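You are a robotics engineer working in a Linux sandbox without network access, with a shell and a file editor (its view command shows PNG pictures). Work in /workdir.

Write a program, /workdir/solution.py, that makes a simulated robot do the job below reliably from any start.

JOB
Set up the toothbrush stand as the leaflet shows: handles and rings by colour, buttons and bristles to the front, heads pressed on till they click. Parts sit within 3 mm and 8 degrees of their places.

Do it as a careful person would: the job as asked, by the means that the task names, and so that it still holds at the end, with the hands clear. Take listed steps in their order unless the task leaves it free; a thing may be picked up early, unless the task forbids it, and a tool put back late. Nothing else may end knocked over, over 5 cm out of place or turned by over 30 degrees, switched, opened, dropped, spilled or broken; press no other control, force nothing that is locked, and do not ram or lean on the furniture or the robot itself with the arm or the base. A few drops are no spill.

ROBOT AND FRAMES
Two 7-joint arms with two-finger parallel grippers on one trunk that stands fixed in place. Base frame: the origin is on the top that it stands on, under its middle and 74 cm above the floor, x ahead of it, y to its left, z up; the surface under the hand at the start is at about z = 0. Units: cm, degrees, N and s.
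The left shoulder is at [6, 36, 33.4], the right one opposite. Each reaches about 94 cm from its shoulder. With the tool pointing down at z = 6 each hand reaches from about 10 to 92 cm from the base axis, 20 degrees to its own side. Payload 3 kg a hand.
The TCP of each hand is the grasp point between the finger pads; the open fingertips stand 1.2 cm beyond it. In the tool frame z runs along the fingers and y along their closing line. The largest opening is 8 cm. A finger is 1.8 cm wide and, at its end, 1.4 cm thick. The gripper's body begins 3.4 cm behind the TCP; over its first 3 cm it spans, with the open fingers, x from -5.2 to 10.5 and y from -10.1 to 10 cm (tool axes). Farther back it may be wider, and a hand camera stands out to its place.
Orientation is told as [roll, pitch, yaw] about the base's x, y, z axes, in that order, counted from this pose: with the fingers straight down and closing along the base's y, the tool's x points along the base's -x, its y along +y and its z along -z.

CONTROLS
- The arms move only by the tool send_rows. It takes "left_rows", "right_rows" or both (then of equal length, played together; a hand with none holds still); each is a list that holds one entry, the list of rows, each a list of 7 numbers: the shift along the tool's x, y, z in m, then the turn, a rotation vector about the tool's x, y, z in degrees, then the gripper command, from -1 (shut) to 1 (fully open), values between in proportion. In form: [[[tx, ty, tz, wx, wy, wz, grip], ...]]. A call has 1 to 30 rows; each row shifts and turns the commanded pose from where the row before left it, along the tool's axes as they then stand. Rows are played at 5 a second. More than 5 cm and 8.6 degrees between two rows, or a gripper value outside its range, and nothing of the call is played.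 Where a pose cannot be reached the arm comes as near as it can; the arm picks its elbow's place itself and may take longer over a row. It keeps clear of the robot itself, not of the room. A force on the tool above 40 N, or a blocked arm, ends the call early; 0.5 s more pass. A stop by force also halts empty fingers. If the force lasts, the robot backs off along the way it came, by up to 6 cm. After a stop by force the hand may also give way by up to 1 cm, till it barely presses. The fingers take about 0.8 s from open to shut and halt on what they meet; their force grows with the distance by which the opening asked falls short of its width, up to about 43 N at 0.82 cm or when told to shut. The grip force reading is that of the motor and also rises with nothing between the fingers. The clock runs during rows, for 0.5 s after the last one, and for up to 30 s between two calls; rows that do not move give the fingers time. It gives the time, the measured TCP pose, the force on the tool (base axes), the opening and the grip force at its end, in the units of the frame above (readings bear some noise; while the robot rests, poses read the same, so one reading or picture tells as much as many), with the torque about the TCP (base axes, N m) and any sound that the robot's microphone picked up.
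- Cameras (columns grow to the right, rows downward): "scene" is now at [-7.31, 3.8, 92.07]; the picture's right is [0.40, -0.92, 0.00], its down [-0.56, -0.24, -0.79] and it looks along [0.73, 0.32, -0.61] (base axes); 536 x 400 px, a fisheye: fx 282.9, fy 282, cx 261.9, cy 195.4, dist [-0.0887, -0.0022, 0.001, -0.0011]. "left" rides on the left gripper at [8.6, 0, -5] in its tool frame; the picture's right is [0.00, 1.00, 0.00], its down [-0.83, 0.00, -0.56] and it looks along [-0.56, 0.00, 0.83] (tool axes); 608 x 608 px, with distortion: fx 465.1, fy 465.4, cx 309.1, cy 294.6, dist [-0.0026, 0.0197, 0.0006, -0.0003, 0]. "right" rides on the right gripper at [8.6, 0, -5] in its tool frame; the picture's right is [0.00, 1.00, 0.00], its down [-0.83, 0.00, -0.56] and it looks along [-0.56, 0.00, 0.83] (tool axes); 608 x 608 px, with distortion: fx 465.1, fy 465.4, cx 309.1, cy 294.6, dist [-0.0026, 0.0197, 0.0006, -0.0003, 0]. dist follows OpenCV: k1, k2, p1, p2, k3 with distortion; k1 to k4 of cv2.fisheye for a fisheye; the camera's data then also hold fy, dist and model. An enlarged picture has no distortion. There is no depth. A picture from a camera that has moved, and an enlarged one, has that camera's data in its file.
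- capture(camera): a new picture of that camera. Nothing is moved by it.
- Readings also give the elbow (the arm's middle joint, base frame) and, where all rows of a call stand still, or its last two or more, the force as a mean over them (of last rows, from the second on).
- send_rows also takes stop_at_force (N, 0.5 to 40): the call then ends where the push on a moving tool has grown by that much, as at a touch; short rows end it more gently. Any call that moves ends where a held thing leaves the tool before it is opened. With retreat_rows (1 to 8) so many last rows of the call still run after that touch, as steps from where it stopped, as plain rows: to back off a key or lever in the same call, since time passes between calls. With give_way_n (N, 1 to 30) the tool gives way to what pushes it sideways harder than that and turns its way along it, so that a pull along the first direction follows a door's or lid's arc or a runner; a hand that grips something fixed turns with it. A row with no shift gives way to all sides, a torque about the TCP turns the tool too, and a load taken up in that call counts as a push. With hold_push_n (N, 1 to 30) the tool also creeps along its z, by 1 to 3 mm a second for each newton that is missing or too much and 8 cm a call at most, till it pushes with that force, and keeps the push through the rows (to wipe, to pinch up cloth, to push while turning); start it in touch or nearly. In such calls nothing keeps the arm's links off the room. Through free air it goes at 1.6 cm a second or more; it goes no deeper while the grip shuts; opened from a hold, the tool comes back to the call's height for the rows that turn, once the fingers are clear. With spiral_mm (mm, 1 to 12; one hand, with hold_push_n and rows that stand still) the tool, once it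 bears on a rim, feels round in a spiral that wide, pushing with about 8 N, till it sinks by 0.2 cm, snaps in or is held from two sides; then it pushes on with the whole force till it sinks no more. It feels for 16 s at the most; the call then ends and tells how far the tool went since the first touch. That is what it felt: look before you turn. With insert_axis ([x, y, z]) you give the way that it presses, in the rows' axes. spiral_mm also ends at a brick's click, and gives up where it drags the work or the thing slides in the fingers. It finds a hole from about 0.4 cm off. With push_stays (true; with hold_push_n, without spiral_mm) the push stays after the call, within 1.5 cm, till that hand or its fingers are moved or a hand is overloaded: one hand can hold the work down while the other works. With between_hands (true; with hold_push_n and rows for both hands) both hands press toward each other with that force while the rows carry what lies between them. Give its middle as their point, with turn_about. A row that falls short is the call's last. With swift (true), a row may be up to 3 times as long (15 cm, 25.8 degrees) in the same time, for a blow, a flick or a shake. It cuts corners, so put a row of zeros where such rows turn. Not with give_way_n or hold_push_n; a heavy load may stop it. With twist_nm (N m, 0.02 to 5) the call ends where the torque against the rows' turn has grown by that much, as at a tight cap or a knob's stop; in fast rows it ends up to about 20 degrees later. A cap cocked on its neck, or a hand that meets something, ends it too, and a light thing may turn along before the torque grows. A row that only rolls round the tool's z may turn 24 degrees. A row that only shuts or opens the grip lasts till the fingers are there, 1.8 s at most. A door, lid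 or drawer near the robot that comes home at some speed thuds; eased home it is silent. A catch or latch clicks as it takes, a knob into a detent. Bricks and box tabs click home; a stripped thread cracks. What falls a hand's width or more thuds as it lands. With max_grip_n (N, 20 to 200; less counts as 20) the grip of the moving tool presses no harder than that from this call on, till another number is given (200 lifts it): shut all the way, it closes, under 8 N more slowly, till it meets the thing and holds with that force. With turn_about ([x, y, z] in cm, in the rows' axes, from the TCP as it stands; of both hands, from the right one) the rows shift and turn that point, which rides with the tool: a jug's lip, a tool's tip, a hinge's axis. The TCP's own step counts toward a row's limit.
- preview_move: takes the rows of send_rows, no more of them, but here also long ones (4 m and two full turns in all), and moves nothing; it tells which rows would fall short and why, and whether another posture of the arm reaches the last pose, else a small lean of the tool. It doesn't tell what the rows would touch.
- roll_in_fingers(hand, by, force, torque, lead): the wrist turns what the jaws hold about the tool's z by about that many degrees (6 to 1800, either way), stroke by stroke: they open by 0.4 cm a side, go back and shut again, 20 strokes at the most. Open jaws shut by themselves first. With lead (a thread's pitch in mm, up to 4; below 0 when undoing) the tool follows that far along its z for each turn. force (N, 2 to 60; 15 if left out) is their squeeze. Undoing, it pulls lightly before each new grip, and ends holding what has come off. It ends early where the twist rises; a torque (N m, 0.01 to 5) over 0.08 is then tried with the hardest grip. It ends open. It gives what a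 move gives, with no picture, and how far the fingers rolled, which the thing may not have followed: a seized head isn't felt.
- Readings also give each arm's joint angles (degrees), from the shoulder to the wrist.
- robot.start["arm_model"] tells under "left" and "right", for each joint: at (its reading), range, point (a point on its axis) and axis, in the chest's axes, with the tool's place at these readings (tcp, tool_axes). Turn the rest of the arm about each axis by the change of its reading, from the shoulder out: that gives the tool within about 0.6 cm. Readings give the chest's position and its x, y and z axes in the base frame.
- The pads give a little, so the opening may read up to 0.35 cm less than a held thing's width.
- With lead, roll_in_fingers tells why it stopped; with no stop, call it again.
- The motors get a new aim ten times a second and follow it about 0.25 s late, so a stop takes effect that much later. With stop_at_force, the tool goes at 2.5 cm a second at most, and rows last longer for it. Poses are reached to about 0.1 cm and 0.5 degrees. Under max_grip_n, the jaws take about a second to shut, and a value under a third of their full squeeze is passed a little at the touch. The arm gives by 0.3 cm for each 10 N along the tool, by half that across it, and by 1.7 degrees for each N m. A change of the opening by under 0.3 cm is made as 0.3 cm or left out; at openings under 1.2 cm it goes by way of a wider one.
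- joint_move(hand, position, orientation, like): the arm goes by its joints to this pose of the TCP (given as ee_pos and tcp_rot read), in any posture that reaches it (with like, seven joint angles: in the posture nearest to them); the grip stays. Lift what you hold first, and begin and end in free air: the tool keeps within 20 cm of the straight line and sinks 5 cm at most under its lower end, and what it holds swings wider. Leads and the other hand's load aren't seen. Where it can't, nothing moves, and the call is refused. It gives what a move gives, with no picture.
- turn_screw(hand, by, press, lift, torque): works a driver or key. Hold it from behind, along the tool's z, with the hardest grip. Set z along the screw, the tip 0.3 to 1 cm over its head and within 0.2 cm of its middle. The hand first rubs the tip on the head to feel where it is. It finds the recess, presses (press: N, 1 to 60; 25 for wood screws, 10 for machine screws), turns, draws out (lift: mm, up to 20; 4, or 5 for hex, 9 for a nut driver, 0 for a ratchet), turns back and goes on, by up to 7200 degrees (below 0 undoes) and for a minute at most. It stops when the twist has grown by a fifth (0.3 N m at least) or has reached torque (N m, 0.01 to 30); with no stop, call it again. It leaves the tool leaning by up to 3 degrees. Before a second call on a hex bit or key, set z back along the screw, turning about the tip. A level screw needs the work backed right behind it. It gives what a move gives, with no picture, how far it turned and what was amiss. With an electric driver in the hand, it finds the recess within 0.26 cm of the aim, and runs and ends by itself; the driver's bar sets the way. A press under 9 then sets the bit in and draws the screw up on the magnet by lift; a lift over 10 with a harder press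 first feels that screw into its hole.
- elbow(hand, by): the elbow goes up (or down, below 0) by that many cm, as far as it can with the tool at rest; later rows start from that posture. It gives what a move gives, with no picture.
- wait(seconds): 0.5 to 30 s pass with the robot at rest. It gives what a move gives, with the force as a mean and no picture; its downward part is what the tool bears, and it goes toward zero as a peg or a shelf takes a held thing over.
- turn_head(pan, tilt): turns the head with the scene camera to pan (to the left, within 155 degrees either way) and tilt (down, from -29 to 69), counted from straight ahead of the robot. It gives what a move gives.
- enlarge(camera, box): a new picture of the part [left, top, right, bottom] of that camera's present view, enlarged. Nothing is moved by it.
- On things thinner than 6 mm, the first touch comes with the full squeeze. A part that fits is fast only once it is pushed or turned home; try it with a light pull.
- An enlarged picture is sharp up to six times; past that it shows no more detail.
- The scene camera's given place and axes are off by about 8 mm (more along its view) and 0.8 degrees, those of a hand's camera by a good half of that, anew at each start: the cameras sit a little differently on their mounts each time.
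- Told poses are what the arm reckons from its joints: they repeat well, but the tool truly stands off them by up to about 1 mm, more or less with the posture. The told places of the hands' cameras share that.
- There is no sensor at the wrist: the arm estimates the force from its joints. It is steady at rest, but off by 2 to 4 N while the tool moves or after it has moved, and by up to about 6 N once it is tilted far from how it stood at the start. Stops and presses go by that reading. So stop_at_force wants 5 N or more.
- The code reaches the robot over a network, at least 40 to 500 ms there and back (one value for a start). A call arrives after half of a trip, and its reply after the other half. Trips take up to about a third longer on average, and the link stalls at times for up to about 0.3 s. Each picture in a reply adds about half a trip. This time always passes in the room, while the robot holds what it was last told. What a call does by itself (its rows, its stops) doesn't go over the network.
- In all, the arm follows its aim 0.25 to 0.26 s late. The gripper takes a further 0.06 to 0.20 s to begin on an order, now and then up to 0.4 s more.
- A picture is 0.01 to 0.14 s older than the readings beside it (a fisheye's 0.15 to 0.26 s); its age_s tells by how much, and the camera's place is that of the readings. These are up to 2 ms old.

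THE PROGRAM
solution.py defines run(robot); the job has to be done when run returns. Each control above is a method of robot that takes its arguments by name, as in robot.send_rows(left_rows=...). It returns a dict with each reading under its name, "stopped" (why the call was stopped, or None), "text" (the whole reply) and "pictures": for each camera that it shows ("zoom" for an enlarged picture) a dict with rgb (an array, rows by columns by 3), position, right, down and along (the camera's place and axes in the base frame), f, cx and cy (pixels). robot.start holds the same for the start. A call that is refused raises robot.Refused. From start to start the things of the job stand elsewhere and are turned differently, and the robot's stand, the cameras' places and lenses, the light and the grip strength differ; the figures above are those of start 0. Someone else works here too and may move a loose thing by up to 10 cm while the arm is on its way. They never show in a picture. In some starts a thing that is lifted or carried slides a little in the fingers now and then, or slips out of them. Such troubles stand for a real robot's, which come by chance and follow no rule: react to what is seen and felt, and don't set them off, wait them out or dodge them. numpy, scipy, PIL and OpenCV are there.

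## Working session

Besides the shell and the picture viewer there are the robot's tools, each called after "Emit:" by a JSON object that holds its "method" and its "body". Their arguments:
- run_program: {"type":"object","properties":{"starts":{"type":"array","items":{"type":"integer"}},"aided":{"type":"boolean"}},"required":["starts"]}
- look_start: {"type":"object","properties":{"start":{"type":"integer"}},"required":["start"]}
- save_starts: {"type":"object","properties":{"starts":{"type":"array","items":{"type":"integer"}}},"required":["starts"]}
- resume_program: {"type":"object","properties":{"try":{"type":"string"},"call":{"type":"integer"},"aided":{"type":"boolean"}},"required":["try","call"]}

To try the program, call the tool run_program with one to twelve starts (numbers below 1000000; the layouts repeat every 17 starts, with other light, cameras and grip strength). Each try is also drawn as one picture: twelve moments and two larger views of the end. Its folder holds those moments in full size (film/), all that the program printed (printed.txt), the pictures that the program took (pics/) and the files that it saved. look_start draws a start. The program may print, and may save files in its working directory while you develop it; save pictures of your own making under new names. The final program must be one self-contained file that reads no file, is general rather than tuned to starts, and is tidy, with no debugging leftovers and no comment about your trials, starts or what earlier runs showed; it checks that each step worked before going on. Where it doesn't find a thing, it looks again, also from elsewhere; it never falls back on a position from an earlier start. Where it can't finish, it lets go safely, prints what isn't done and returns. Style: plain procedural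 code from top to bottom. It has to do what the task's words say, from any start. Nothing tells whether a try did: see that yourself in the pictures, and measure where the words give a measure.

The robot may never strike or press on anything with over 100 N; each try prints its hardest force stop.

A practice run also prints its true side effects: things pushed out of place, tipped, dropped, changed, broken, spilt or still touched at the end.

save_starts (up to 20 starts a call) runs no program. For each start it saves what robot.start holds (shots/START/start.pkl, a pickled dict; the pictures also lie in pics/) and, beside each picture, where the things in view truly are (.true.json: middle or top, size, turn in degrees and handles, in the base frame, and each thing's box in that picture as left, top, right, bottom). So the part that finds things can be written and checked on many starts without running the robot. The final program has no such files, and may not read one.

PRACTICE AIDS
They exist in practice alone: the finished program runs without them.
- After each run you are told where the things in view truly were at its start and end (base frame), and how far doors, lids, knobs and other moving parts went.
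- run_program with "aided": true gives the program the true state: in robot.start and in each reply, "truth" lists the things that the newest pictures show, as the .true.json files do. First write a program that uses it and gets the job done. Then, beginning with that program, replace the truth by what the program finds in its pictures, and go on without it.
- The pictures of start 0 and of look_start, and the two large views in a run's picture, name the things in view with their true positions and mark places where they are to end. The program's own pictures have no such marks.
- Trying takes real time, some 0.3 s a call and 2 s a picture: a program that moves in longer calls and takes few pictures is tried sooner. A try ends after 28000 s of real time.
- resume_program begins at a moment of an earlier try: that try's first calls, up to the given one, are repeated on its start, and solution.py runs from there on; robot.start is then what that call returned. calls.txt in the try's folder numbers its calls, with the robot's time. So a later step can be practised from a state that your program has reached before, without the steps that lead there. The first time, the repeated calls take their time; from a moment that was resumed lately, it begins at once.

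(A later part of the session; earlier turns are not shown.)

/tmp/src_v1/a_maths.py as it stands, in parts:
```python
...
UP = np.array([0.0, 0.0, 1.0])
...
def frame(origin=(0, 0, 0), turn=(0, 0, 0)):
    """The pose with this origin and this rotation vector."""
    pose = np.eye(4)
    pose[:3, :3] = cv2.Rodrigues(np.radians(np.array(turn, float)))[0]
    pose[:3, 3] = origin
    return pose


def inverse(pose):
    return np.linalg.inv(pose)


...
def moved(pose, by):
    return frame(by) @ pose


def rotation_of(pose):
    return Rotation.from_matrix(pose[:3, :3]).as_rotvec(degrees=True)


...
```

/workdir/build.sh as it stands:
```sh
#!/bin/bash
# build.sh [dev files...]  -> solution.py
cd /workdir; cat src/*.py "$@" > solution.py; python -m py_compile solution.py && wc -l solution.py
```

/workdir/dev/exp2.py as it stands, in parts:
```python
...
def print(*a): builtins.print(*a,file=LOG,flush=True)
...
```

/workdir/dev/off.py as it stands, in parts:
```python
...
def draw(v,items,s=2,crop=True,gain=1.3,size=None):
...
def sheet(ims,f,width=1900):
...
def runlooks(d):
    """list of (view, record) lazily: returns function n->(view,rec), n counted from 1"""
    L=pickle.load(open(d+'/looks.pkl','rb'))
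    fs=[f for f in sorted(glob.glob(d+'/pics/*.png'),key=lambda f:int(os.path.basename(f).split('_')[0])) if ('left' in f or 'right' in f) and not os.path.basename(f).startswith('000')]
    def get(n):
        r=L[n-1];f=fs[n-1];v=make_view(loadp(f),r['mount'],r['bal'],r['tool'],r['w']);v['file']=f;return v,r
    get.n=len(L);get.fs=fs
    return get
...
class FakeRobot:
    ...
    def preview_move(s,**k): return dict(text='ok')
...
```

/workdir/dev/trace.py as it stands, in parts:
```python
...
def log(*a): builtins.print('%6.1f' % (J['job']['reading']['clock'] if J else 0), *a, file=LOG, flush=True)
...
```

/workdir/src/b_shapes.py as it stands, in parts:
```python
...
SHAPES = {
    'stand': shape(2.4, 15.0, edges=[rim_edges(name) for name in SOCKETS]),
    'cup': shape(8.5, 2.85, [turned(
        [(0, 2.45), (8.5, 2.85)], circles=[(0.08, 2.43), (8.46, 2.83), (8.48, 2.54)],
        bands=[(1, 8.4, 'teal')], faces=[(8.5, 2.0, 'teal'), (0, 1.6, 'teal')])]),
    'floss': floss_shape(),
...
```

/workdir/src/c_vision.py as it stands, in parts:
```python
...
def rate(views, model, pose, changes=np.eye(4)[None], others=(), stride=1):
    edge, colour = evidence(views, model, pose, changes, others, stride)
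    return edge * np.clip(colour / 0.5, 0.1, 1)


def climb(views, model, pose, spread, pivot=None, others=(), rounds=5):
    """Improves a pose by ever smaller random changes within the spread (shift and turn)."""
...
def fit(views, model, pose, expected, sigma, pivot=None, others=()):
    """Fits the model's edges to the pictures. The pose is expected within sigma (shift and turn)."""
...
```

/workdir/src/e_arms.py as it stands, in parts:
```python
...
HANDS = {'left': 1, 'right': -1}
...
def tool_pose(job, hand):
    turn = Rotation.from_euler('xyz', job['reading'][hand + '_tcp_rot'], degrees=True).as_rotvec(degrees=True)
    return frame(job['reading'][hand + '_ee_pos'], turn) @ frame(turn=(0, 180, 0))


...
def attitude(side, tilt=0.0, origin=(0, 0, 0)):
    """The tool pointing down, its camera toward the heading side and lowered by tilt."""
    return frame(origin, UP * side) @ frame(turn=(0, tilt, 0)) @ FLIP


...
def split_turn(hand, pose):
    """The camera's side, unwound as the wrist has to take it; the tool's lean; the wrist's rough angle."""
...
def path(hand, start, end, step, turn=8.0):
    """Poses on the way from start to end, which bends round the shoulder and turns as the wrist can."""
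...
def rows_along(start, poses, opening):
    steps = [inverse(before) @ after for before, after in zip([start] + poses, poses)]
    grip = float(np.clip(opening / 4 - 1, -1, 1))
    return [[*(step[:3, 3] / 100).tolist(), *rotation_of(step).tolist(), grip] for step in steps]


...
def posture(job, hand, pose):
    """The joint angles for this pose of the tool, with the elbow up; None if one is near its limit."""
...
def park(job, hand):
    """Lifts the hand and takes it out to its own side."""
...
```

Emit:
{"method": "run_program", "body": {"starts": [0,14]}}

```text
start 0: the program ran to its end; ended at 609 s after 368 calls; force stops 0; side effects: none; picture: runs/013_start0/film.png
truly, at the start (base frame, cm): toothbrush handle middle [41.6, -25.5, 8.4], turned 90.0 degrees; marker ring middle [60.1, -18.0, 1.3], turned 90.0 degrees; travel cover middle [52.6, 23.0, 5.9], turned 90.0 degrees; toothbrush handle middle [41.6, -18.5, 8.4], turned 90.0 degrees; marker ring middle [60.1, -31.0, 1.3], turned 90.0 degrees; travel cover middle [52.6, 29.8, 5.9], turned 90.0 degrees; toothbrush handle middle [41.6, -32.5, 8.4], turned 90.0 degrees; marker ring middle [60.1, -24.5, 1.3], turned 90.0 degrees; travel cover middle [52.6, 36.6, 5.9], turned 90.0 degrees; rinsing cup middle [41.6, 24.0, 5.2], turned 90.0 degrees; rinsing cup middle [41.6, 35.0, 5.2], turned 90.0 degrees; toothpaste pump middle [61.6, 35.0, 7.7], turned 90.0 degrees; sand timer middle [60.6, 17.0, 5.2], turned 90.0 degrees; dental pick pot middle [60.6, 8.0, 4.1], turned 90.0 degrees; floss case middle [60.6, -3.0, 3.2], turned 90.0 degrees; brush head middle [51.7, -31.0, 4.4], turned 90.0 degrees
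truly, at the end (base frame, cm): toothbrush handle middle [48.7, -9.0, 9.8], turned 91.0 degrees; marker ring middle [48.7, -9.0, 15.1], turned 78.0 degrees; travel cover middle [52.6, 23.0, 5.9], turned 90.0 degrees; toothbrush handle middle [48.7, -3.0, 9.8], turned 91.0 degrees; marker ring middle [48.7, -3.0, 15.1], turned 90.0 degrees; travel cover middle [52.6, 29.8, 5.9], turned 90.0 degrees; toothbrush handle middle [48.7, 3.0, 9.8], turned 110.0 degrees; marker ring middle [48.7, 3.0, 15.1], turned 90.0 degrees; travel cover middle [52.6, 36.6, 5.9], turned 90.0 degrees; rinsing cup middle [42.5, -8.5, 6.6], turned 60.0 degrees; rinsing cup middle [42.5, -1.0, 6.6], turned 45.0 degrees; toothpaste pump middle [42.4, 6.3, 9.1], turned 90.0 degrees; sand timer middle [48.7, 8.4, 6.6], turned 150.0 degrees; dental pick pot middle [48.7, 13.5, 5.5], turned 90.0 degrees; floss case middle [42.5, 12.8, 4.6], turned -90.0 degrees; brush head middle [57.4, -8.5, 1.6], turned 86.0 degrees
Not done: red head, green head, blue head, red cover, green cover, blue cover

start 14: the program ran to its end; ended at 514 s after 312 calls; force stops 0; side effects: none; picture: runs/013_start14/film.png
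truly, at the start (base frame, cm): toothbrush handle middle [18.5, -12.1, 8.4], turned 45.0 degrees; travel cover middle [60.5, 14.4, 5.9], turned 45.0 degrees; toothbrush handle middle [23.4, -7.1, 8.4], turned 45.0 degrees; travel cover middle [65.3, 19.2, 5.9], turned 45.0 degrees; toothbrush handle middle [13.5, -17.0, 8.4], turned 45.0 degrees; travel cover middle [70.2, 24.0, 5.9], turned 45.0 degrees; rinsing cup middle [53.5, 22.9, 5.2], turned 45.0 degrees; rinsing cup middle [61.2, 30.7, 5.2], turned 45.0 degrees; toothpaste pump middle [75.4, 16.5, 7.7], turned 45.0 degrees; sand timer middle [61.9, 4.5, 5.2], turned 45.0 degrees; dental pick pot middle [55.6, -1.9, 4.1], turned 45.0 degrees; floss case middle [47.8, -9.6, 3.2], turned 45.0 degrees; brush head middle [21.7, -23.1, 4.4], turned 45.0 degrees; toothbrush leaflet middle [28.8, 31.4, 13.3], turned 53.0 degrees; teal t-shirt middle [77.2, 41.1, 3.2], its own corners (two of the hem, then the upper outer ends) [[82.5, 47.0, 0.1], [78.0, 41.3, 0.1], [66.8, 44.6, 0.1], [86.6, 39.5, 0.1]], the middle of its top edge [69.7, 36.8, 0.5], 21% lying open; toothbrush stand middle [41.1, 4.2, 2.8], turned 45.0 degrees
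truly, at the end (base frame, cm): toothbrush handle middle [35.2, -5.5, 9.8], turned 44.0 degrees; marker ring middle [36.8, -19.9, 1.3], turned 45.0 degrees; travel cover middle [60.5, 14.4, 5.9], turned 45.0 degrees; toothbrush handle middle [39.4, -1.3, 9.8], turned 44.0 degrees; marker ring middle [27.6, -29.1, 1.3], turned 45.0 degrees; travel cover middle [65.3, 19.2, 5.9], turned 45.0 degrees; toothbrush handle middle [13.5, -17.0, 8.4], turned 45.0 degrees; marker ring middle [32.2, -24.5, 1.3], turned 45.0 degrees; travel cover middle [70.2, 24.0, 5.9], turned 45.0 degrees; rinsing cup middle [36.4, 4.6, 6.6], turned 25.0 degrees; rinsing cup middle [31.2, -0.7, 6.6], turned 30.0 degrees; toothpaste pump middle [41.4, 9.7, 9.1], turned 44.0 degrees; sand timer middle [47.4, 6.8, 6.6], turned -89.0 degrees; dental pick pot middle [51.0, 10.5, 5.5], turned 45.0 degrees; floss case middle [46.3, 14.3, 4.6], turned 45.0 degrees; brush head middle [21.7, -23.1, 4.4], turned 45.0 degrees
Not done: blue handle, red ring, green ring, blue ring, red head, green head, blue head, red cover, green cover, blue cover
```

```bash
cd /workdir && grep -v "stop_at_force'\]  $" runs/013_start0/log.txt | cut -c1-190 | grep -v " pre#\|held#\| seat \| pick True" | sed -n '7,200p'
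```

```text
  94.6 == first cup
  94.6   plan ('left', 'side', 0, 'tilt', 0, 'z', 7.0, 'turn', -30) 3.0s
 126.4   look#17 [41.49, 24.02, 0.91] y-0.0 l0.1 0.76
 148.0   check#20 True [0.04, 0.02, 0.02] yaw 0.0 lean 0.1 0.77
 148.0 == second cup
 148.0   plan ('left', 'side', 0, 'tilt', 0, 'z', 7.0, 'turn', -45) 3.1s
 159.1   look#21 [41.51, 35.02, 0.93] y-0.0 l0.1 0.78
 181.4   check#24 True [0.03, 0.01, 0.02] yaw 0.0 lean 0.1 0.67
 181.4 == floss
 181.4   plan ('left', 'side', 0, 'tilt', 0, 'z', 4.2, 'turn', 0) 0.5s
 194.5   look#25 [60.56, -2.95, 0.91] y-179.8 l0.1 0.71
 214.8     mv l [42.5, 12.82, 6.47] err [-0.04, 0.03, 0.04] F [-0.7, -0.3, 1.0] w 4.11 [16, 15, 13, 149, -14, 16, -137] ['stop_at_force'] stopped in row 9 (left hand): the force on the tool 
 217.9   check#28 True [0.0, 0.02, -0.04] yaw -0.1 lean 0.0 0.56
 217.9 == pump
 217.9   plan ('left', 'side', 0, 'tilt', 0, 'z', 10.9, 'turn', 0) 1.8s
 227.0   look#29 [61.59, 35.03, 0.93] y-0.0 l0.1 0.82
 250.8   check#32 True [-0.0, 0.07, 0.03] yaw 0.0 lean 0.1 0.74
 250.8 == pot
 250.8   plan ('left', 'side', 30, 'tilt', 0, 'z', 5.3, 'turn', 0) 3.4s
 260.8   look#33 [60.54, 8.03, 0.88] y-0.0 l0.1 0.78
 280.2   check#36 True [0.08, -0.01, -0.01] yaw -0.0 lean 0.2 0.79
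 280.2 == timer
 280.2   plan ('left', 'side', 0, 'tilt', 0, 'z', 7.6, 'turn', 60) 3.2s
 289.4   look#37 [60.52, 17.02, 0.89] y-0.0 l0.3 0.63
 310.7   check#40 True [0.07, 0.01, -0.01] yaw -0.0 lean 0.3 0.55
 310.7 == red handle
 319.1   plan ('right', 'side', -30, 'tilt', 0, 'z', 11.85, 'turn', 0) 1.6s
 326.1     mv r [41.62, -25.49, 18.71] err [-0.1, 0.14, 0.2] F [1.1, -1.2, 0.6] w 4.7 [-6, -17, 24, 160, 13, 36, -142] []  
 327.2   look#41 [41.61, -25.5, 0.76] y-1.0 l0.1 0.77
 327.2   front 0 -> [41.61, -25.5, 0.76] y-1.2 l0.1
 352.0   front 0 -> [48.7, -8.97, 2.22] y0.3 l0.1
 352.0   check#44 True [-0.03, 0.04, 0.02] yaw 0.0 lean 0.1 0.74
 352.0 == green handle
 352.0   plan ('right', 'side', -30, 'tilt', 0, 'z', 11.85, 'turn', 0) 1.7s
 359.8   look#45 [41.59, -18.49, 0.75] y-1.1 l0.1 0.75
 359.8   front 0 -> [41.59, -18.49, 0.75] y-1.2 l0.1
 384.1   front -3 -> [48.7, -3.0, 2.18] y-0.0 l0.2
 384.1   check#48 True [-0.04, 0.03, -0.01] yaw -0.0 lean 0.2 0.74
 384.1 == blue handle
 384.1   plan ('right', 'side', -30, 'tilt', 0, 'z', 11.85, 'turn', 0) 1.7s
 394.3   look#49 [41.62, -32.51, 0.77] y-1.2 l0.1 0.79
 394.3   front 0 -> [41.62, -32.51, 0.77] y-1.4 l0.1
 421.3   front -12 -> [48.75, 3.07, 2.17] y-12.9 l0.2
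 421.3   check#52 False [0.04, 0.06, 0.0] yaw -0.0 lean 0.2 0.65
 421.3   plan ('right', 'side', -30, 'tilt', 0, 'z', 11.85, 'turn', 0) 1.8s
 427.9   look#53 [48.75, 3.05, 2.17] y-16.8 l0.0 0.59
 427.9   front 3 -> [48.76, 3.05, 2.17] y-18.3 l0.1
 447.4   front 0 -> [48.77, 3.02, 2.18] y1.3 l0.1
 447.4   check#56 True [0.03, 0.01, 0.0] yaw 0.0 lean 0.1 0.65
 447.4 == red ring
 447.4   plan ('right', 'side', 0, 'tilt', 0, 'z', 1.35, 'turn', 0) 0.6s
 455.1   look#57 [60.19, -18.0, 0.81] y-0.0 l0.1 0.71
 476.1   check#60 True [0.06, -0.05, 0.05] yaw -0.0 lean 0.2 0.63
 476.1 == green ring
 476.1   plan ('right', 'side', 0, 'tilt', 0, 'z', 1.35, 'turn', 0) 0.7s
 485.6   look#61 [60.18, -30.99, 0.8] y-0.0 l0.1 0.71
 508.9   check#64 True [0.06, -0.04, 0.04] yaw -0.0 lean 0.2 0.62
 508.9 == blue ring
 508.9   plan ('right', 'side', 0, 'tilt', 0, 'z', 1.35, 'turn', 0) 0.7s
 518.3   look#65 [60.2, -24.48, 0.81] y-0.0 l0.1 0.72
 541.5   check#68 True [0.01, -0.01, 0.04] yaw -0.0 lean 0.1 0.65
 541.5 == red head
 541.5   plan ('right', 'side', 0, 'tilt', 0, 'z', 3.9, 'turn', 0) 1.7s
 551.8   look#69 [51.7, -31.02, 0.76] y-0.3 l0.0 0.62
 551.8   front 0.0 -> [51.7, -31.02, 0.76] y-0.0 l0.0
 572.7     mv r [48.56, -9.07, 19.85] err [0.05, 0.01, 1.3] F [0.4, -0.7, -0.7] w 1.11 [-32, 0, 65, 141, -9, 31, -140] ['stop_at_force'] stopped in row 7 (right hand): the force on the tool 
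 575.4     mv r [48.61, -9.06, 21.15] err [0.41, -0.1, -2.15] F [1.4, -0.9, -1.1] w 0.0 [-30, 7, 62, 140, -21, 30, -131] ['hold_push_n'] stopped in row 10 (right hand): the held thing left t
 578.9     mv r [49.02, -9.16, 19.0] err [0.51, 0.3, -0.4] F [-1.5, -2.1, 31.7] w 0.0 [-28, 9, 60, 139, -25, 30, -129] ['hold_push_n']  
 580.5     mv r [49.53, -8.86, 20.15] err [-0.27, -0.27, -1.13] F [1.3, -1.8, -1.2] w 0.0 [-30, 7, 61, 140, -22, 30, -131] []  
 582.0     mv r [48.57, -9.08, 23.8] err [-0.22, -0.15, -1.05] F [0.4, -2.7, -0.7] w 0.0 [-31, -6, 65, 141, -1, 34, -146] []  
 599.8   SEARCH red head [43.33, -4.0, 2.58] y1.6 l13.5 2s
 599.8   plan None 1.7s
 599.8 FAILED red head
 609.1 end
```

View /workdir/runs/013_start0/film.png

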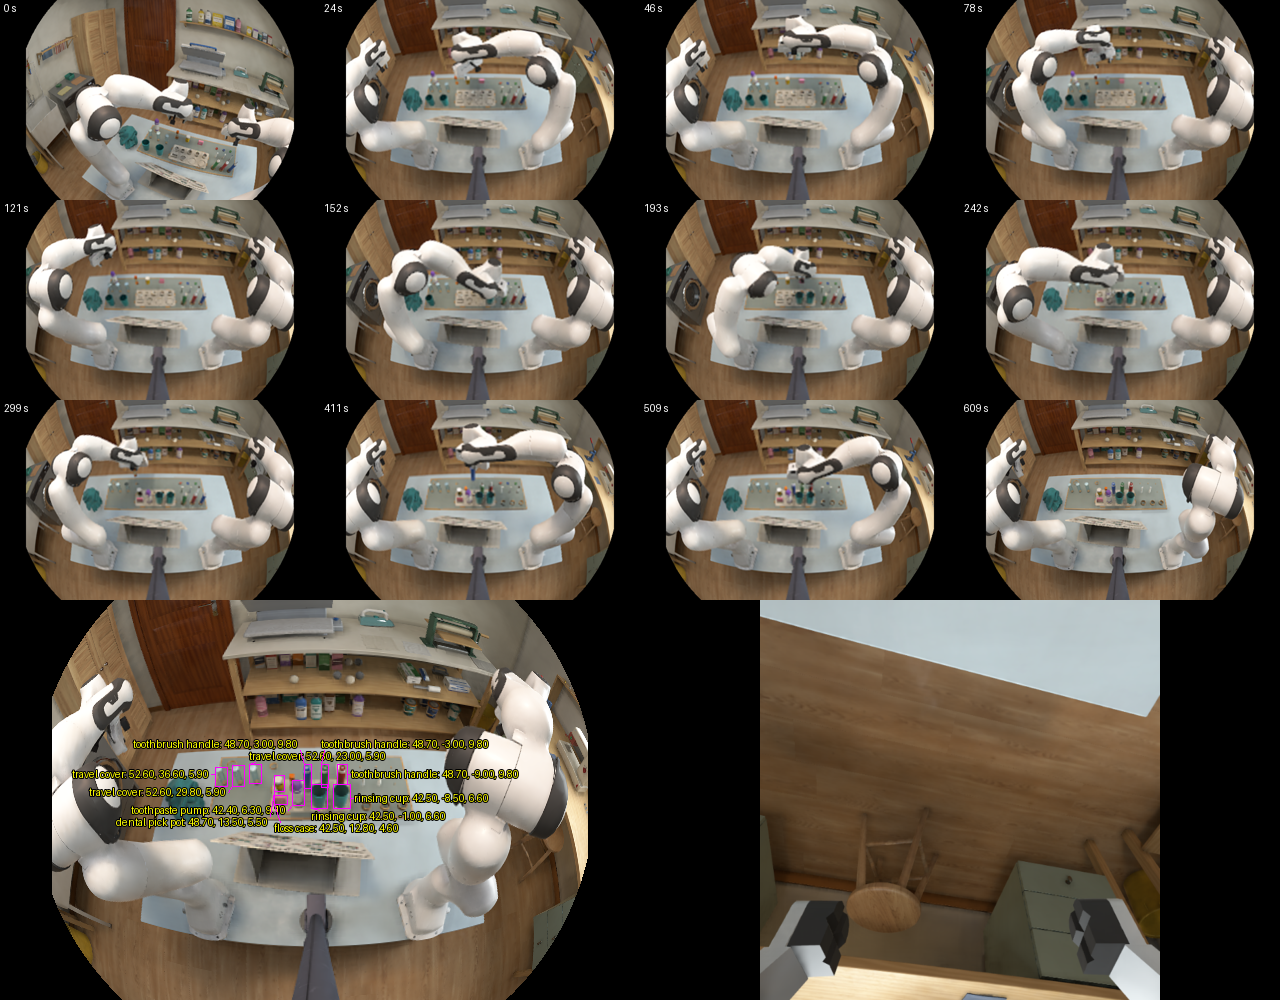

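```bash
cd /workdir && sed -n '/== red head/,$p' runs/013_start0/log.txt | cut -c1-260; sed -n '/== blue handle/,/== red ring/p' runs/013_start0/log.txt | grep "held#\|seat"; sed -n '/== blue handle/,$p' runs/013_start14/log.txt | cut -c1-200; cat > /tmp/a.py <<'EOF'
exec(open('/workdir/dev/off.py').read())
g=runlooks('runs/013_start0')
ims=[]
for n in (52,53,56,69,70,71):
    v,r=g(n);ims.append(cv2.imread(v['file'])[::-1,::-1,::-1])
sheet(ims,'view/a.png')
EOF
python /tmp/a.py
```

```text
 541.5 == red head
 541.5   plan ('right', 'side', 0, 'tilt', 0, 'z', 3.9, 'turn', 0) 1.7s
 551.8   look#69 [51.7, -31.02, 0.76] y-0.3 l0.0 0.62
 551.8   front 0.0 -> [51.7, -31.02, 0.76] y-0.0 l0.0
 556.8     mv r [51.7, -31.01, 4.66] err [0.02, -0.06, 0.05] F [0.7, -1.2, 1.1] w 3.26 [-27, 24, 28, 142, -34, 20, -149] ['stop_at_force']  
 556.8   pre#70 [0.01, 0.02, 0.01] 0.71
 561.0   pick True w 1.11
 566.8   held#71 [0.02, -0.09, 0.62] [-0.1, -9.4, -0.0] 0.47 w 1.11
 566.8   seat [48.68, -8.99, 15.37] y-0.0 l0.1 0.74 hy 0.7
 568.7   held#72 [0.03, -0.07, 0.64] [-0.1, -9.6, 0.0] 0.52 w 1.11
 568.7   seat [48.7, -8.99, 15.37] y-0.0 l0.1 0.75 hy 1.1
 572.7     mv r [48.56, -9.07, 19.85] err [0.05, 0.01, 1.3] F [0.4, -0.7, -0.7] w 1.11 [-32, 0, 65, 141, -9, 31, -140] ['stop_at_force'] stopped in row 7 (right hand): the force on the tool changed by as much as was asked; the  
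 575.4     mv r [48.61, -9.06, 21.15] err [0.41, -0.1, -2.15] F [1.4, -0.9, -1.1] w 0.0 [-30, 7, 62, 140, -21, 30, -131] ['hold_push_n'] stopped in row 10 (right hand): the held thing left the tool; the commanded pose is now th thud
 578.9     mv r [49.02, -9.16, 19.0] err [0.51, 0.3, -0.4] F [-1.5, -2.1, 31.7] w 0.0 [-28, 9, 60, 139, -25, 30, -129] ['hold_push_n']  
 580.5     mv r [49.53, -8.86, 20.15] err [-0.27, -0.27, -1.13] F [1.3, -1.8, -1.2] w 0.0 [-30, 7, 61, 140, -22, 30, -131] []  
 582.0     mv r [48.57, -9.08, 23.8] err [-0.22, -0.15, -1.05] F [0.4, -2.7, -0.7] w 0.0 [-31, -6, 65, 141, -1, 34, -146] []  
 599.8   SEARCH red head [43.33, -4.0, 2.58] y1.6 l13.5 2s
 599.8   plan None 1.7s
 599.8 FAILED red head
 609.1 end
 412.9   held#51 [-0.08, 0.02, -0.12] [-0.3, 0.0, -0.3] 0.70 w 2.59
 412.9   seat [48.71, 3.02, 2.17] y0.0 l0.0 
 438.9   held#55 [-0.02, 0.02, -0.06] [-0.7, 0.1, 0.2] 0.63 w 2.59
 438.9   seat [48.73, 3.01, 2.18] y0.0 l0.0 
 502.3 == blue handle
 502.3   not in reach left [43.69, 3.02, 14.21] y-15.1 l180.0
 502.3   not in reach left [43.69, 3.02, 14.21] y-0.1 l180.0
 502.3   not in reach left [43.69, 3.02, 14.21] y-15.1 l165.0
 502.3   not in reach left [43.69, 3.02, 14.21] y-30.1 l155.0
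 502.3   not in reach left [43.69, 3.02, 14.21] y-30.1 l180.0
 502.3   not in reach left [43.69, 3.02, 14.21] y-30.1 l165.0
 502.3   not in reach left [43.69, 3.02, 14.21] y14.9 l180.0
 502.3   not in reach left [43.69, 3.02, 14.21] y-45.1 l165.0
 502.3   not in reach left [43.69, 3.02, 14.21] y-0.1 l165.0
 502.3   not in reach left [43.69, 3.02, 14.21] y-15.1 l155.0
 502.3   not in reach left [43.69, 3.02, 14.21] y-45.1 l155.0
 502.3   not in reach left [43.69, 3.02, 14.21] y29.9 l180.0
 502.3   plan None 2.0s
 502.3 FAILED blue handle
 513.9     mv l [42.0, 62.0, 40.0] err [-0.3, 0.08, -0.19] F [0.6, -1.0, -0.9] w 3.89 [11, -28, -40, 130, -18, 73, -115] []  
 513.9 end
```

View /workdir/view/a.png

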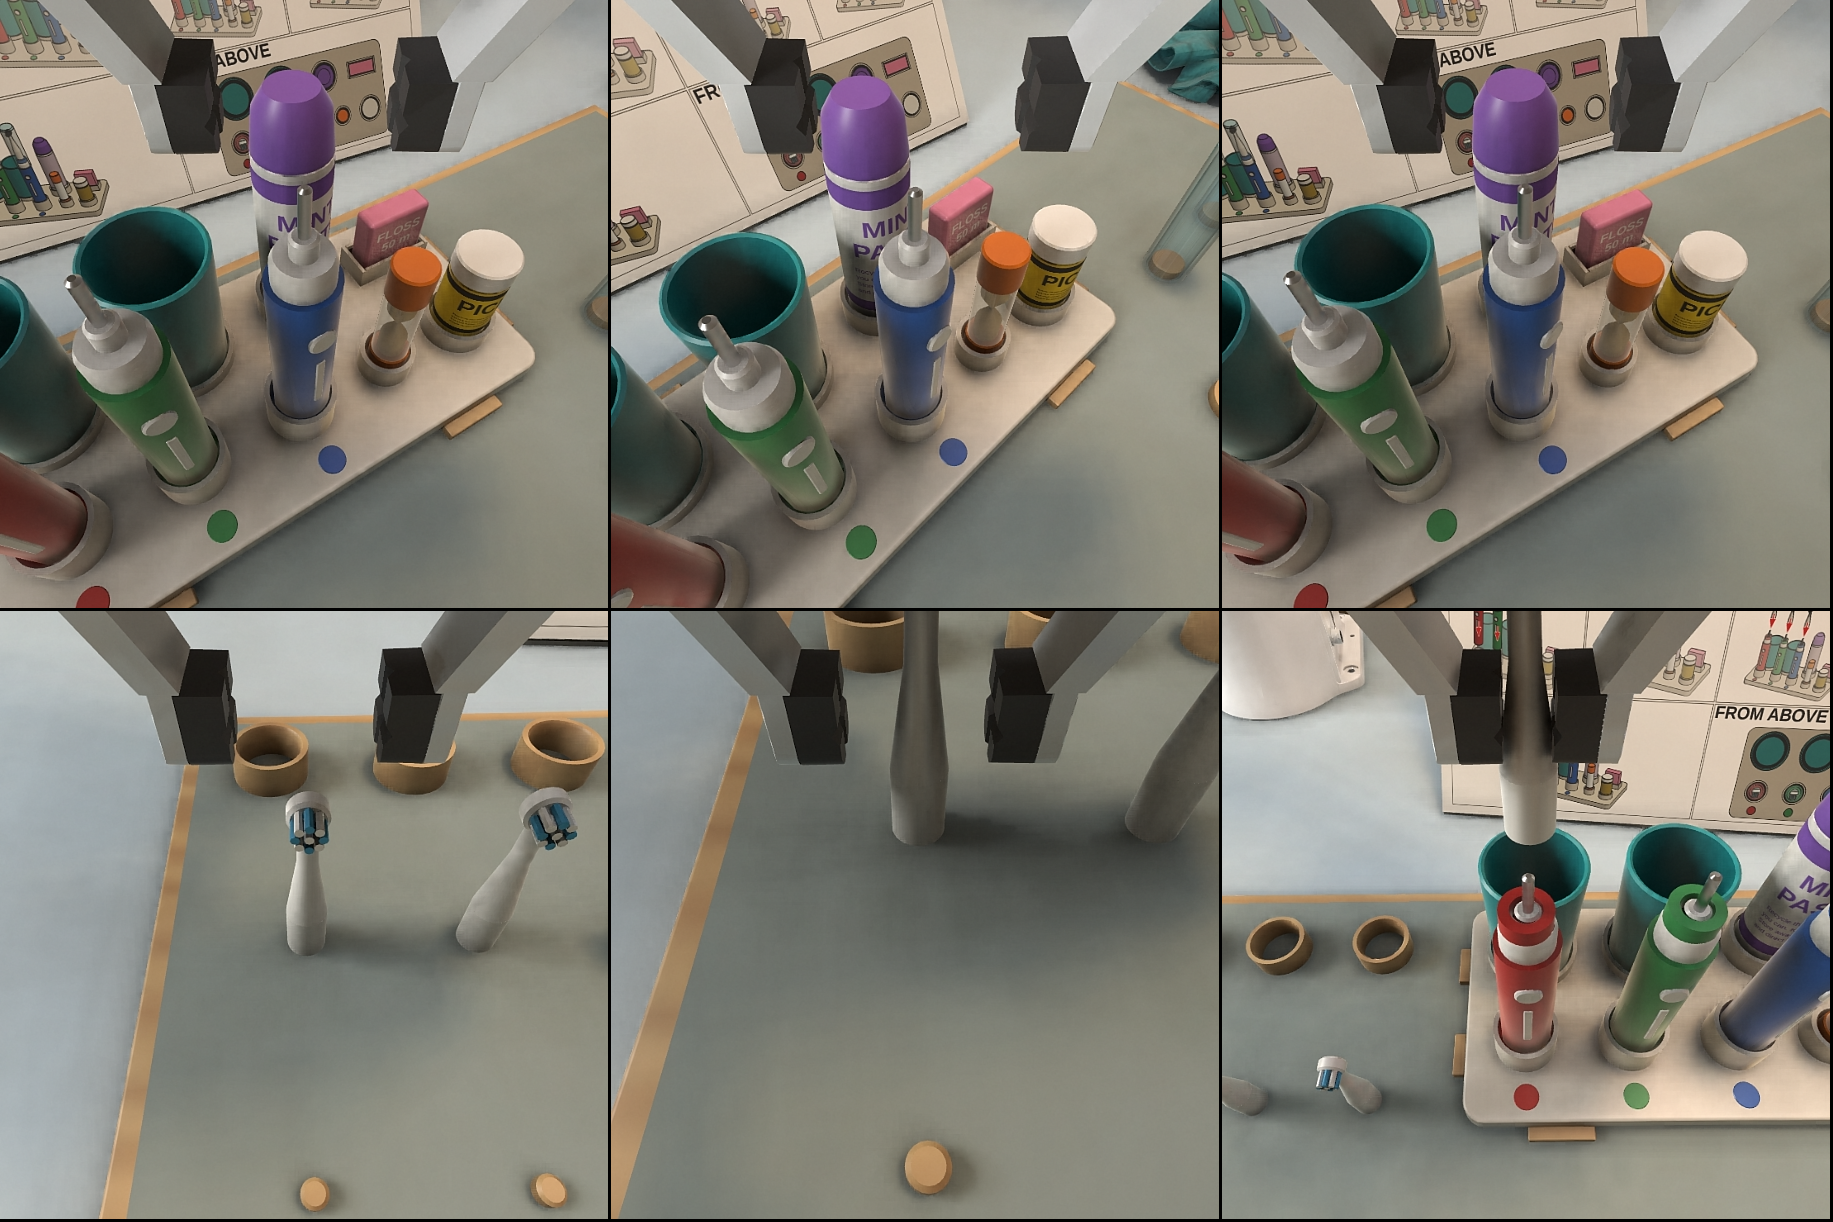

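```bash
cd /workdir && cat > dev/reach.py <<'EOF'

def run(robot):
    job = dict(robot=robot, reading=robot.start, heard='', hand='left', stand=None, stands={}, mount={}, balance={}, holders=[], parts=[])
    job['aim'] = {hand: tool_pose(job, hand) for hand in HANDS}
    job['opening'] = dict.fromkeys(HANDS, 4.7)
    for hand in HANDS:
        park(job, hand)
    F=open('log.txt','w')
    import re
    for hand in HANDS:
        print(hand,job['reading'][hand+'_joint angles'],file=F)
        for tilt in (0,15,25,-15):
            for side in range(-135,136,30):
                start=frame((13.5,-17,.9),UP*-45)@attitude(side,tilt,UP*11.85)
                poses=[job['aim'][hand]]
                for st in (moved(start,UP*14),start): poses+=path(hand,poses[-1],st,25,45)
                t=robot.preview_move(**{hand+'_rows':[rows_along(poses[0],poses[1:],4.7)]})['text']
                j=posture(job,hand,start)
                print(hand,tilt,side,round(split_turn(hand,start)[2]),None if j is None else j.round().tolist(),len(poses)-1,t.replace('\n',' ')[:600],file=F,flush=True)
EOF
./build.sh dev/reach.py
```

```text
1323 solution.py
```

Emit:
{"method": "run_program", "body": {"starts": [14]}}

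```text
start 14: the program ran to its end; ended at 26 s after 84 calls; force stops 0; side effects: none; picture: runs/014_start14/film.png
truly, at the start (base frame, cm): toothbrush handle middle [18.5, -12.1, 8.4], turned 45.0 degrees; travel cover middle [60.5, 14.4, 5.9], turned 45.0 degrees; toothbrush handle middle [23.4, -7.1, 8.4], turned 45.0 degrees; travel cover middle [65.3, 19.2, 5.9], turned 45.0 degrees; toothbrush handle middle [13.5, -17.0, 8.4], turned 45.0 degrees; travel cover middle [70.2, 24.0, 5.9], turned 45.0 degrees; rinsing cup middle [53.5, 22.9, 5.2], turned 45.0 degrees; rinsing cup middle [61.2, 30.7, 5.2], turned 45.0 degrees; toothpaste pump middle [75.4, 16.5, 7.7], turned 45.0 degrees; sand timer middle [61.9, 4.5, 5.2], turned 45.0 degrees; dental pick pot middle [55.6, -1.9, 4.1], turned 45.0 degrees; floss case middle [47.8, -9.6, 3.2], turned 45.0 degrees; brush head middle [21.7, -23.1, 4.4], turned 45.0 degrees; toothbrush leaflet middle [28.8, 31.4, 13.3], turned 53.0 degrees; teal t-shirt middle [77.2, 41.1, 3.2], its own corners (two of the hem, then the upper outer ends) [[82.5, 47.0, 0.1], [78.0, 41.3, 0.1], [66.8, 44.6, 0.1], [86.6, 39.5, 0.1]], the middle of its top edge [69.7, 36.8, 0.5], 21% lying open; toothbrush stand middle [41.1, 4.2, 2.8], turned 45.0 degrees
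truly, at the end (base frame, cm): toothbrush handle middle [18.5, -12.1, 8.4], turned 45.0 degrees; travel cover middle [60.5, 14.4, 5.9], turned 45.0 degrees; toothbrush handle middle [23.4, -7.1, 8.4], turned 45.0 degrees; travel cover middle [65.3, 19.2, 5.9], turned 45.0 degrees; toothbrush handle middle [13.5, -17.0, 8.4], turned 45.0 degrees; travel cover middle [70.2, 24.0, 5.9], turned 45.0 degrees; rinsing cup middle [53.5, 22.9, 5.2], turned 45.0 degrees; rinsing cup middle [61.2, 30.7, 5.2], turned 45.0 degrees; toothpaste pump middle [75.4, 16.5, 7.7], turned 45.0 degrees; sand timer middle [61.9, 4.5, 5.2], turned 45.0 degrees; dental pick pot middle [55.6, -1.9, 4.1], turned 45.0 degrees; floss case middle [47.8, -9.6, 3.2], turned 45.0 degrees; brush head middle [21.7, -23.1, 4.4], turned 45.0 degrees
```

```bash
cd /workdir && python - <<'EOF'
import re
L=open('runs/014_start14/log.txt').read().split('\n')
seen=set()
for l in L:
    m=re.match(r'(\w+ -?\d+ -?\d+ -?\d+ (?:None|\[.*?\]) \d+) (.*)',l)
    if not m: print(l);continue
    t=m.group(2);k=re.sub(r'[\d.-]+','#',t)[:150]
    print(m.group(1).replace('.0',''), 'OK' if 'short' not in t else (t[:520] if k not in seen else re.sub(r'.*?(row)',r'\1',t,1)[:110]));seen.add(k)
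EOF
```

```text
left [-16.3, -21.7, -17.3, 130.3, -6.7, 70.4, 19.4]
left 0 -135 82 [77, 17, 5, 131, -3, 33, 84] 6 left hand would fall short: row 5, 6 (row 5: the arm would meet the other arm; short by 3.1 cm and 1.0 degrees; another posture of the arm reaches the last pose)
left 0 -105 112 None 6 row 5, 6 (row 5: the arm would meet the other arm; short by 5.8 cm and 1.0 degrees; another posture of the arm
left 0 -75 -218 None 9 row 8, 9 (row 8: the arm would meet the other arm; short by 5.4 cm and 18.0 degrees; another posture of the ar
left 0 -45 -188 [77, 17, 5, 131, -3, 33, -186] 9 row 8, 9 (row 8: the arm would meet the other arm; short by 2.1 cm and 6.0 degrees; another posture of the arm
left 0 -15 -158 [77, 17, 5, 131, -3, 33, -156] 8 row 7, 8 (row 7: the arm would meet the other arm; short by 6.0 cm and 16.0 degrees; another posture of the ar
left 0 15 -128 [77, 17, 5, 131, -3, 33, -126] 7 row 6, 7 (row 6: the arm would meet the other arm; short by 5.6 cm and 13.0 degrees; another posture of the ar
left 0 45 -98 [77, 17, 5, 131, -3, 33, -96] 7 row 6, 7 (row 6: the arm would meet the other arm; short by 3.0 cm and 6.0 degrees; another posture of the arm
left 0 75 -68 [77, 17, 5, 131, -3, 33, -66] 6 left hand would fall short: row 6 (row 6: the arm would meet the other arm; short by 13.4 cm and 0.0 degrees; another posture of the arm reaches the last pose)
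left 0 105 -38 [77, 17, 5, 131, -3, 33, -36] 6 OK
left 0 135 -8 [77, 17, 5, 131, -3, 33, -6] 6 OK
left 15 -135 82 None 6 left hand would fall short: row 5, 6 (row 5: the arm would meet the other arm; short by 4.9 cm and 2.0 degrees; no clear posture reaches the last pose from here; it does with the tool turned by [-14.0, 0.0, -4.0] degrees about the base axes)
left 15 -105 112 None 6 left hand would fall short: row 5, 6 (row 5: joint 7 at its end (1 is at the shoulder); short by 7.2 cm and 2.0 degrees; no clear posture reaches the last pose from here; it does with the tool turned by [-13.0, -7.0, -4.0] degrees about the base axes)
left 15 -75 -218 None 10 row 9, 10 (row 9: the arm would meet the other arm; short by 5.2 cm and 17.0 degrees; no clear posture reaches
left 15 -45 -188 [78, 22, 5, 118, -5, 54, -184] 9 row 8, 9 (row 8: the arm would meet the other arm; short by 6.4 cm and 19.0 degrees; no clear posture reaches 
left 15 -15 -158 [76, 22, 5, 119, 4, 53, -162] 8 row 7, 8 (row 7: the arm would meet the other arm; short by 5.9 cm and 15.0 degrees; no clear posture reaches 
left 15 15 -128 [74, 20, 5, 123, 13, 48, -140] 8 row 7, 8 (row 7: the arm would meet the other arm; short by 4.7 cm and 11.0 degrees; another posture of the ar
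left 15 45 -98 [74, 18, 5, 128, 21, 39, -118] 7 row 6, 7 (row 6: the arm would meet the other arm; short by 1.5 cm and 3.0 degrees; another posture of the arm
left 15 75 -68 [76, 16, 5, 133, 27, 28, -93] 6 OK
left 15 105 -38 [78, 15, 5, 137, 26, 18, -62] 6 OK
left 15 135 -8 [77, 15, 5, 140, 4, 10, -12] 6 OK
left 25 -135 82 None 6 row 5, 6 (row 5: the arm would meet the other arm; short by 6.0 cm and 3.0 degrees; another posture of the arm
left 25 -105 112 None 6 row 5, 6 (row 5: the arm would meet the other arm; short by 4.3 cm and 1.0 degrees; no clear posture reaches t
left 25 -75 -218 None 10 row 9, 10 (row 9: the arm would meet the other arm; short by 5.6 cm and 18.0 degrees; no clear posture reaches
left 25 -45 -188 [78, 28, 5, 109, -6, 68, -184] 9 row 8, 9 (row 8: the arm would meet the other arm; short by 7.2 cm and 21.0 degrees; no clear posture reaches 
left 25 -15 -158 [75, 27, 5, 111, 6, 66, -164] 8 row 7, 8 (row 7: the arm would meet the other arm; short by 5.9 cm and 15.0 degrees; no clear posture reaches 
left 25 15 -128 [72, 24, 5, 117, 19, 58, -146] 8 row 7, 8 (row 7: the arm would meet the other arm; short by 4.0 cm and 9.0 degrees; another posture of the arm
left 25 45 -98 [72, 20, 5, 125, 32, 46, -128] 7 row 6 (row 6: the arm would meet the other arm; short by 0.6 cm and 1.0 degrees; another posture of the arm re
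left 25 75 -68 [74, 16, 5, 132, 46, 31, -111] 6 OK
left 25 105 -38 [79, 15, 5, 137, 60, 15, -93] 6 OK
left 25 135 -8 [80, 17, 10, 141, 49, -3, -51] 6 OK
left -15 -135 82 [74, 18, 5, 128, 21, 39, 62] 6 row 5 (row 5: the arm would meet the other arm; short by 1.5 cm and 1.0 degrees; another posture of the arm re
left -15 -105 112 [76, 16, 5, 133, 27, 28, 87] 6 row 5, 6 (row 5: the arm would meet the other arm; short by 3.4 cm and 1.0 degrees; another posture of the arm
left -15 -75 -218 None 10 row 9, 10 (row 9: the arm would meet the other arm; short by 4.3 cm and 14.0 degrees; another posture of the a
left -15 -45 -188 None 9 row 8, 9 (row 8: the arm would meet the other arm; short by 1.8 cm and 5.0 degrees; another posture of the arm
left -15 -15 -158 [75, 15, 5, 138, -27, 14, -135] 8 row 7, 8 (row 7: the arm would meet the other arm; short by 5.7 cm and 15.0 degrees; another posture of the ar
left -15 15 -128 [77, 16, 5, 135, -33, 24, -98] 8 row 7, 8 (row 7: the arm would meet the other arm; short by 6.5 cm and 15.0 degrees; another posture of the ar
left -15 45 -98 [79, 17, 5, 130, -30, 35, -72] 7 row 6, 7 (row 6: the arm would meet the other arm; short by 5.0 cm and 11.0 degrees; no clear posture reaches 
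left -15 75 -68 [80, 19, 5, 125, -22, 44, -48] 6 row 5, 6 (row 5: the arm would meet the other arm; short by 2.6 cm and 5.0 degrees; no clear posture reaches t
left -15 105 -38 [79, 21, 5, 121, -14, 51, -26] 6 row 5, 6 (row 5: the arm would meet the other arm; short by 2.3 cm and 4.0 degrees; no clear posture reaches t
left -15 135 -8 [78, 22, 5, 118, -5, 54, -4] 6 row 5, 6 (row 5: the arm would meet the other arm; short by 1.6 cm and 2.0 degrees; no clear posture reaches t
right [-19.7, -21.2, -14.5, 130.1, -5.2, 70.5, 7.8]
right 0 -135 68 None 5 right hand would fall short: row 5 (row 5: joint 2, 4 at its end (1 is at the shoulder); short by 14.1 cm and 0.0 degrees; another posture of the arm reaches the last pose)
right 0 -105 38 None 5 right hand would fall short: row 4, 5 (row 4: the arm would meet the robot's body; short by 0.9 cm and 1.0 degrees; another posture of the arm reaches the last pose)
right 0 -75 8 None 5 row 4, 5 (row 4: the arm would meet the robot's body; short by 2.2 cm and 4.0 degrees; another posture of the 
right 0 -45 -22 None 5 row 5 (row 5: joint 2, 4 at its end (1 is at the shoulder); short by 14.1 cm and 0.0 degrees; another posture 
right 0 -15 -52 None 5 row 5 (row 5: joint 2, 4 at its end (1 is at the shoulder); short by 14.1 cm and 0.0 degrees; another posture 
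right 0 15 -82 None 6 row 5, 6 (row 5: the arm would meet the robot's body; short by 1.4 cm and 5.0 degrees; another posture of the 
right 0 45 -112 None 6 row 6 (row 6: joint 2, 4 at its end (1 is at the shoulder); short by 14.1 cm and 0.0 degrees; another posture 
right 0 75 -142 None 7 row 7 (row 7: joint 2, 4 at its end (1 is at the shoulder); short by 14.1 cm and 0.0 degrees; another posture 
right 0 105 -172 None 8 row 8 (row 8: joint 2, 4 at its end (1 is at the shoulder); short by 14.1 cm and 0.0 degrees; another posture 
right 0 135 -202 None 8 row 8 (row 8: joint 2, 4 at its end (1 is at the shoulder); short by 14.1 cm and 0.0 degrees; another posture 
right 15 -135 68 None 5 right hand would fall short: row 4, 5 (row 4: joint 2, 4 at its end (1 is at the shoulder); short by 6.3 cm and 6.0 degrees; another posture of the arm reaches the last pose)
right 15 -105 38 None 5 row 4, 5 (row 4: joint 2, 4 at its end (1 is at the shoulder); short by 8.5 cm and 12.0 degrees; another postu
right 15 -75 8 None 5 right hand would fall short: row 4, 5 (row 4: joint 2, 4 at its end (1 is at the shoulder); short by 9.1 cm and 18.0 degrees; no clear posture reaches the last pose from here; it does with the tool turned by [-14.0, -4.0, -3.0] degrees about the base axes)
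right 15 -45 -22 None 5 row 4, 5 (row 4: joint 2, 4 at its end (1 is at the shoulder); short by 8.3 cm and 21.0 degrees; another postu
right 15 -15 -52 None 5 row 4, 5 (row 4: the arm would meet the robot's body; short by 5.9 cm and 19.0 degrees; another posture of the
right 15 15 -82 None 6 row 5, 6 (row 5: the arm would meet the robot's body; short by 2.6 cm and 10.0 degrees; another posture of the
right 15 45 -112 None 7 row 7 (row 7: joint 2, 4 at its end (1 is at the shoulder); short by 8.3 cm and 0.0 degrees; another posture o
right 15 75 -142 None 7 right hand would fall short: row 7 (row 7: joint 2, 4 at its end (1 is at the shoulder); short by 2.4 cm and 0.0 degrees; no clear posture reaches the last pose from here; it does with the tool turned by [13.0, 7.0, -4.0] degrees about the base axes)
right 15 105 -172 None 8 right hand would fall short: row 8 (row 8: the arm would meet the robot's body; short by 5.0 cm and 0.0 degrees; no clear posture reaches the last pose from here; it does with the tool turned by [14.0, 4.0, -3.0] degrees about the base axes)
right 15 135 -202 None 9 right hand would fall short: row 9 (row 9: the arm would meet the robot's body; short by 5.2 cm and 0.0 degrees; another posture of the arm reaches the last pose)
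right 25 -135 68 None 5 row 4, 5 (row 4: the arm would meet the robot's body; short by 8.3 cm and 8.0 degrees; another posture of the 
right 25 -105 38 None 5 row 4, 5 (row 4: joint 2, 4 at its end (1 is at the shoulder); short by 12.2 cm and 18.0 degrees; no clear pos
right 25 -75 8 None 5 right hand would fall short: row 3, 4, 5 (row 3: joint 2, 4 at its end (1 is at the shoulder); short by 0.5 cm and 1.0 degrees; no clear posture reaches the last pose from here; it does with the tool turned by [-14.0, -3.0, -4.0] degrees about the base axes)
right 25 -45 -22 None 5 row 4, 5 (row 4: joint 2, 4 at its end (1 is at the shoulder); short by 12.1 cm and 32.0 degrees; no clear pos
right 25 -15 -52 None 6 row 5, 6 (row 5: joint 2, 4 at its end (1 is at the shoulder); short by 8.4 cm and 27.0 degrees; no clear post
right 25 15 -82 None 6 row 5, 6 (row 5: the arm would meet the robot's body; short by 3.2 cm and 13.0 degrees; another posture of the
right 25 45 -112 None 7 OK
right 25 75 -142 None 8 OK
right 25 105 -172 None 8 OK
right 25 135 -202 None 9 OK
right -15 -135 68 None 5 row 5 (row 5: joint 2, 4 at its end (1 is at the shoulder); short by 8.3 cm and 0.0 degrees; another posture o
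right -15 -105 38 None 5 row 5 (row 5: joint 2, 4 at its end (1 is at the shoulder); short by 2.4 cm and 0.0 degrees; no clear posture 
right -15 -75 8 None 5 OK
right -15 -45 -22 None 5 OK
right -15 -15 -52 None 5 row 5 (row 5: joint 2, 4 at its end (1 is at the shoulder); short by 7.9 cm and 0.0 degrees; another posture o
right -15 15 -82 None 6 row 6 (row 6: joint 2, 4 at its end (1 is at the shoulder); short by 13.6 cm and 0.0 degrees; another posture 
right -15 45 -112 None 7 row 6, 7 (row 6: the arm would meet the robot's body; short by 4.1 cm and 19.0 degrees; another posture of the
right -15 75 -142 None 7 row 6, 7 (row 6: the arm would meet the robot's body; short by 5.9 cm and 30.0 degrees; another posture of the
right -15 105 -172 None 8 row 7, 8 (row 7: joint 2, 4 at its end (1 is at the shoulder); short by 6.6 cm and 38.0 degrees; another postu
right -15 135 -202 None 9 right hand would fall short: row 7, 8, 9 (row 7: joint 2, 4 at its end (1 is at the shoulder); short by 2.1 cm and 12.0 degrees; another posture of the arm reaches the last pose)
<stdin>:8: DeprecationWarning: 'count' is passed as positional argument
```

```bash
cd /workdir && cat > /tmp/a.py <<'EOF'
exec(open('/workdir/dev/off.py').read())
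g=runlooks('runs/013_start0')
ims=[]
m=SHAPES['head']
for n in (70,71):
    v,r=g(n);tool=r['tool']
    e=tool@inverse(attitude(0,0,UP*3.9))
    for sp,ro in (((0.06, 0.06, 0.06, 0.3, 0.4, .01),4),((0.3, 0.08, 0.7, 0.6, 5, .01),7)):
        sp=np.array(sp);p=climb([v],m,e,2*sp,tool,(),ro);p=fit([v],m,p,e,sp,tool)
        t=inverse(tool)@p@inverse(e)@tool
        print(n,t[:3,3].round(2),rotation_of(t).round(1),rate([v],m,p),rate([v],m,e))
        im=draw(v,[(m,p)],s=3,gain=1.8);ims.append(im[-800:])
sheet(ims,'view/a.png')
EOF
python /tmp/a.py
```

```text
70 [ 0.02 -0.06  0.01] [ 0.1  0.1 -0. ] [0.71028524] [0.47437512]
70 [ 0.02 -0.06 -0.01] [ 0.1  0.5 -0. ] [0.69583872] [0.47437512]
71 [ 0.   -0.03  0.  ] [ 0.1  0.  -0. ] [0.31535056] [0.25865955]
71 [ 0.02 -0.09  0.62] [-0.1 -9.4 -0. ] [0.4717589] [0.25865955]
```

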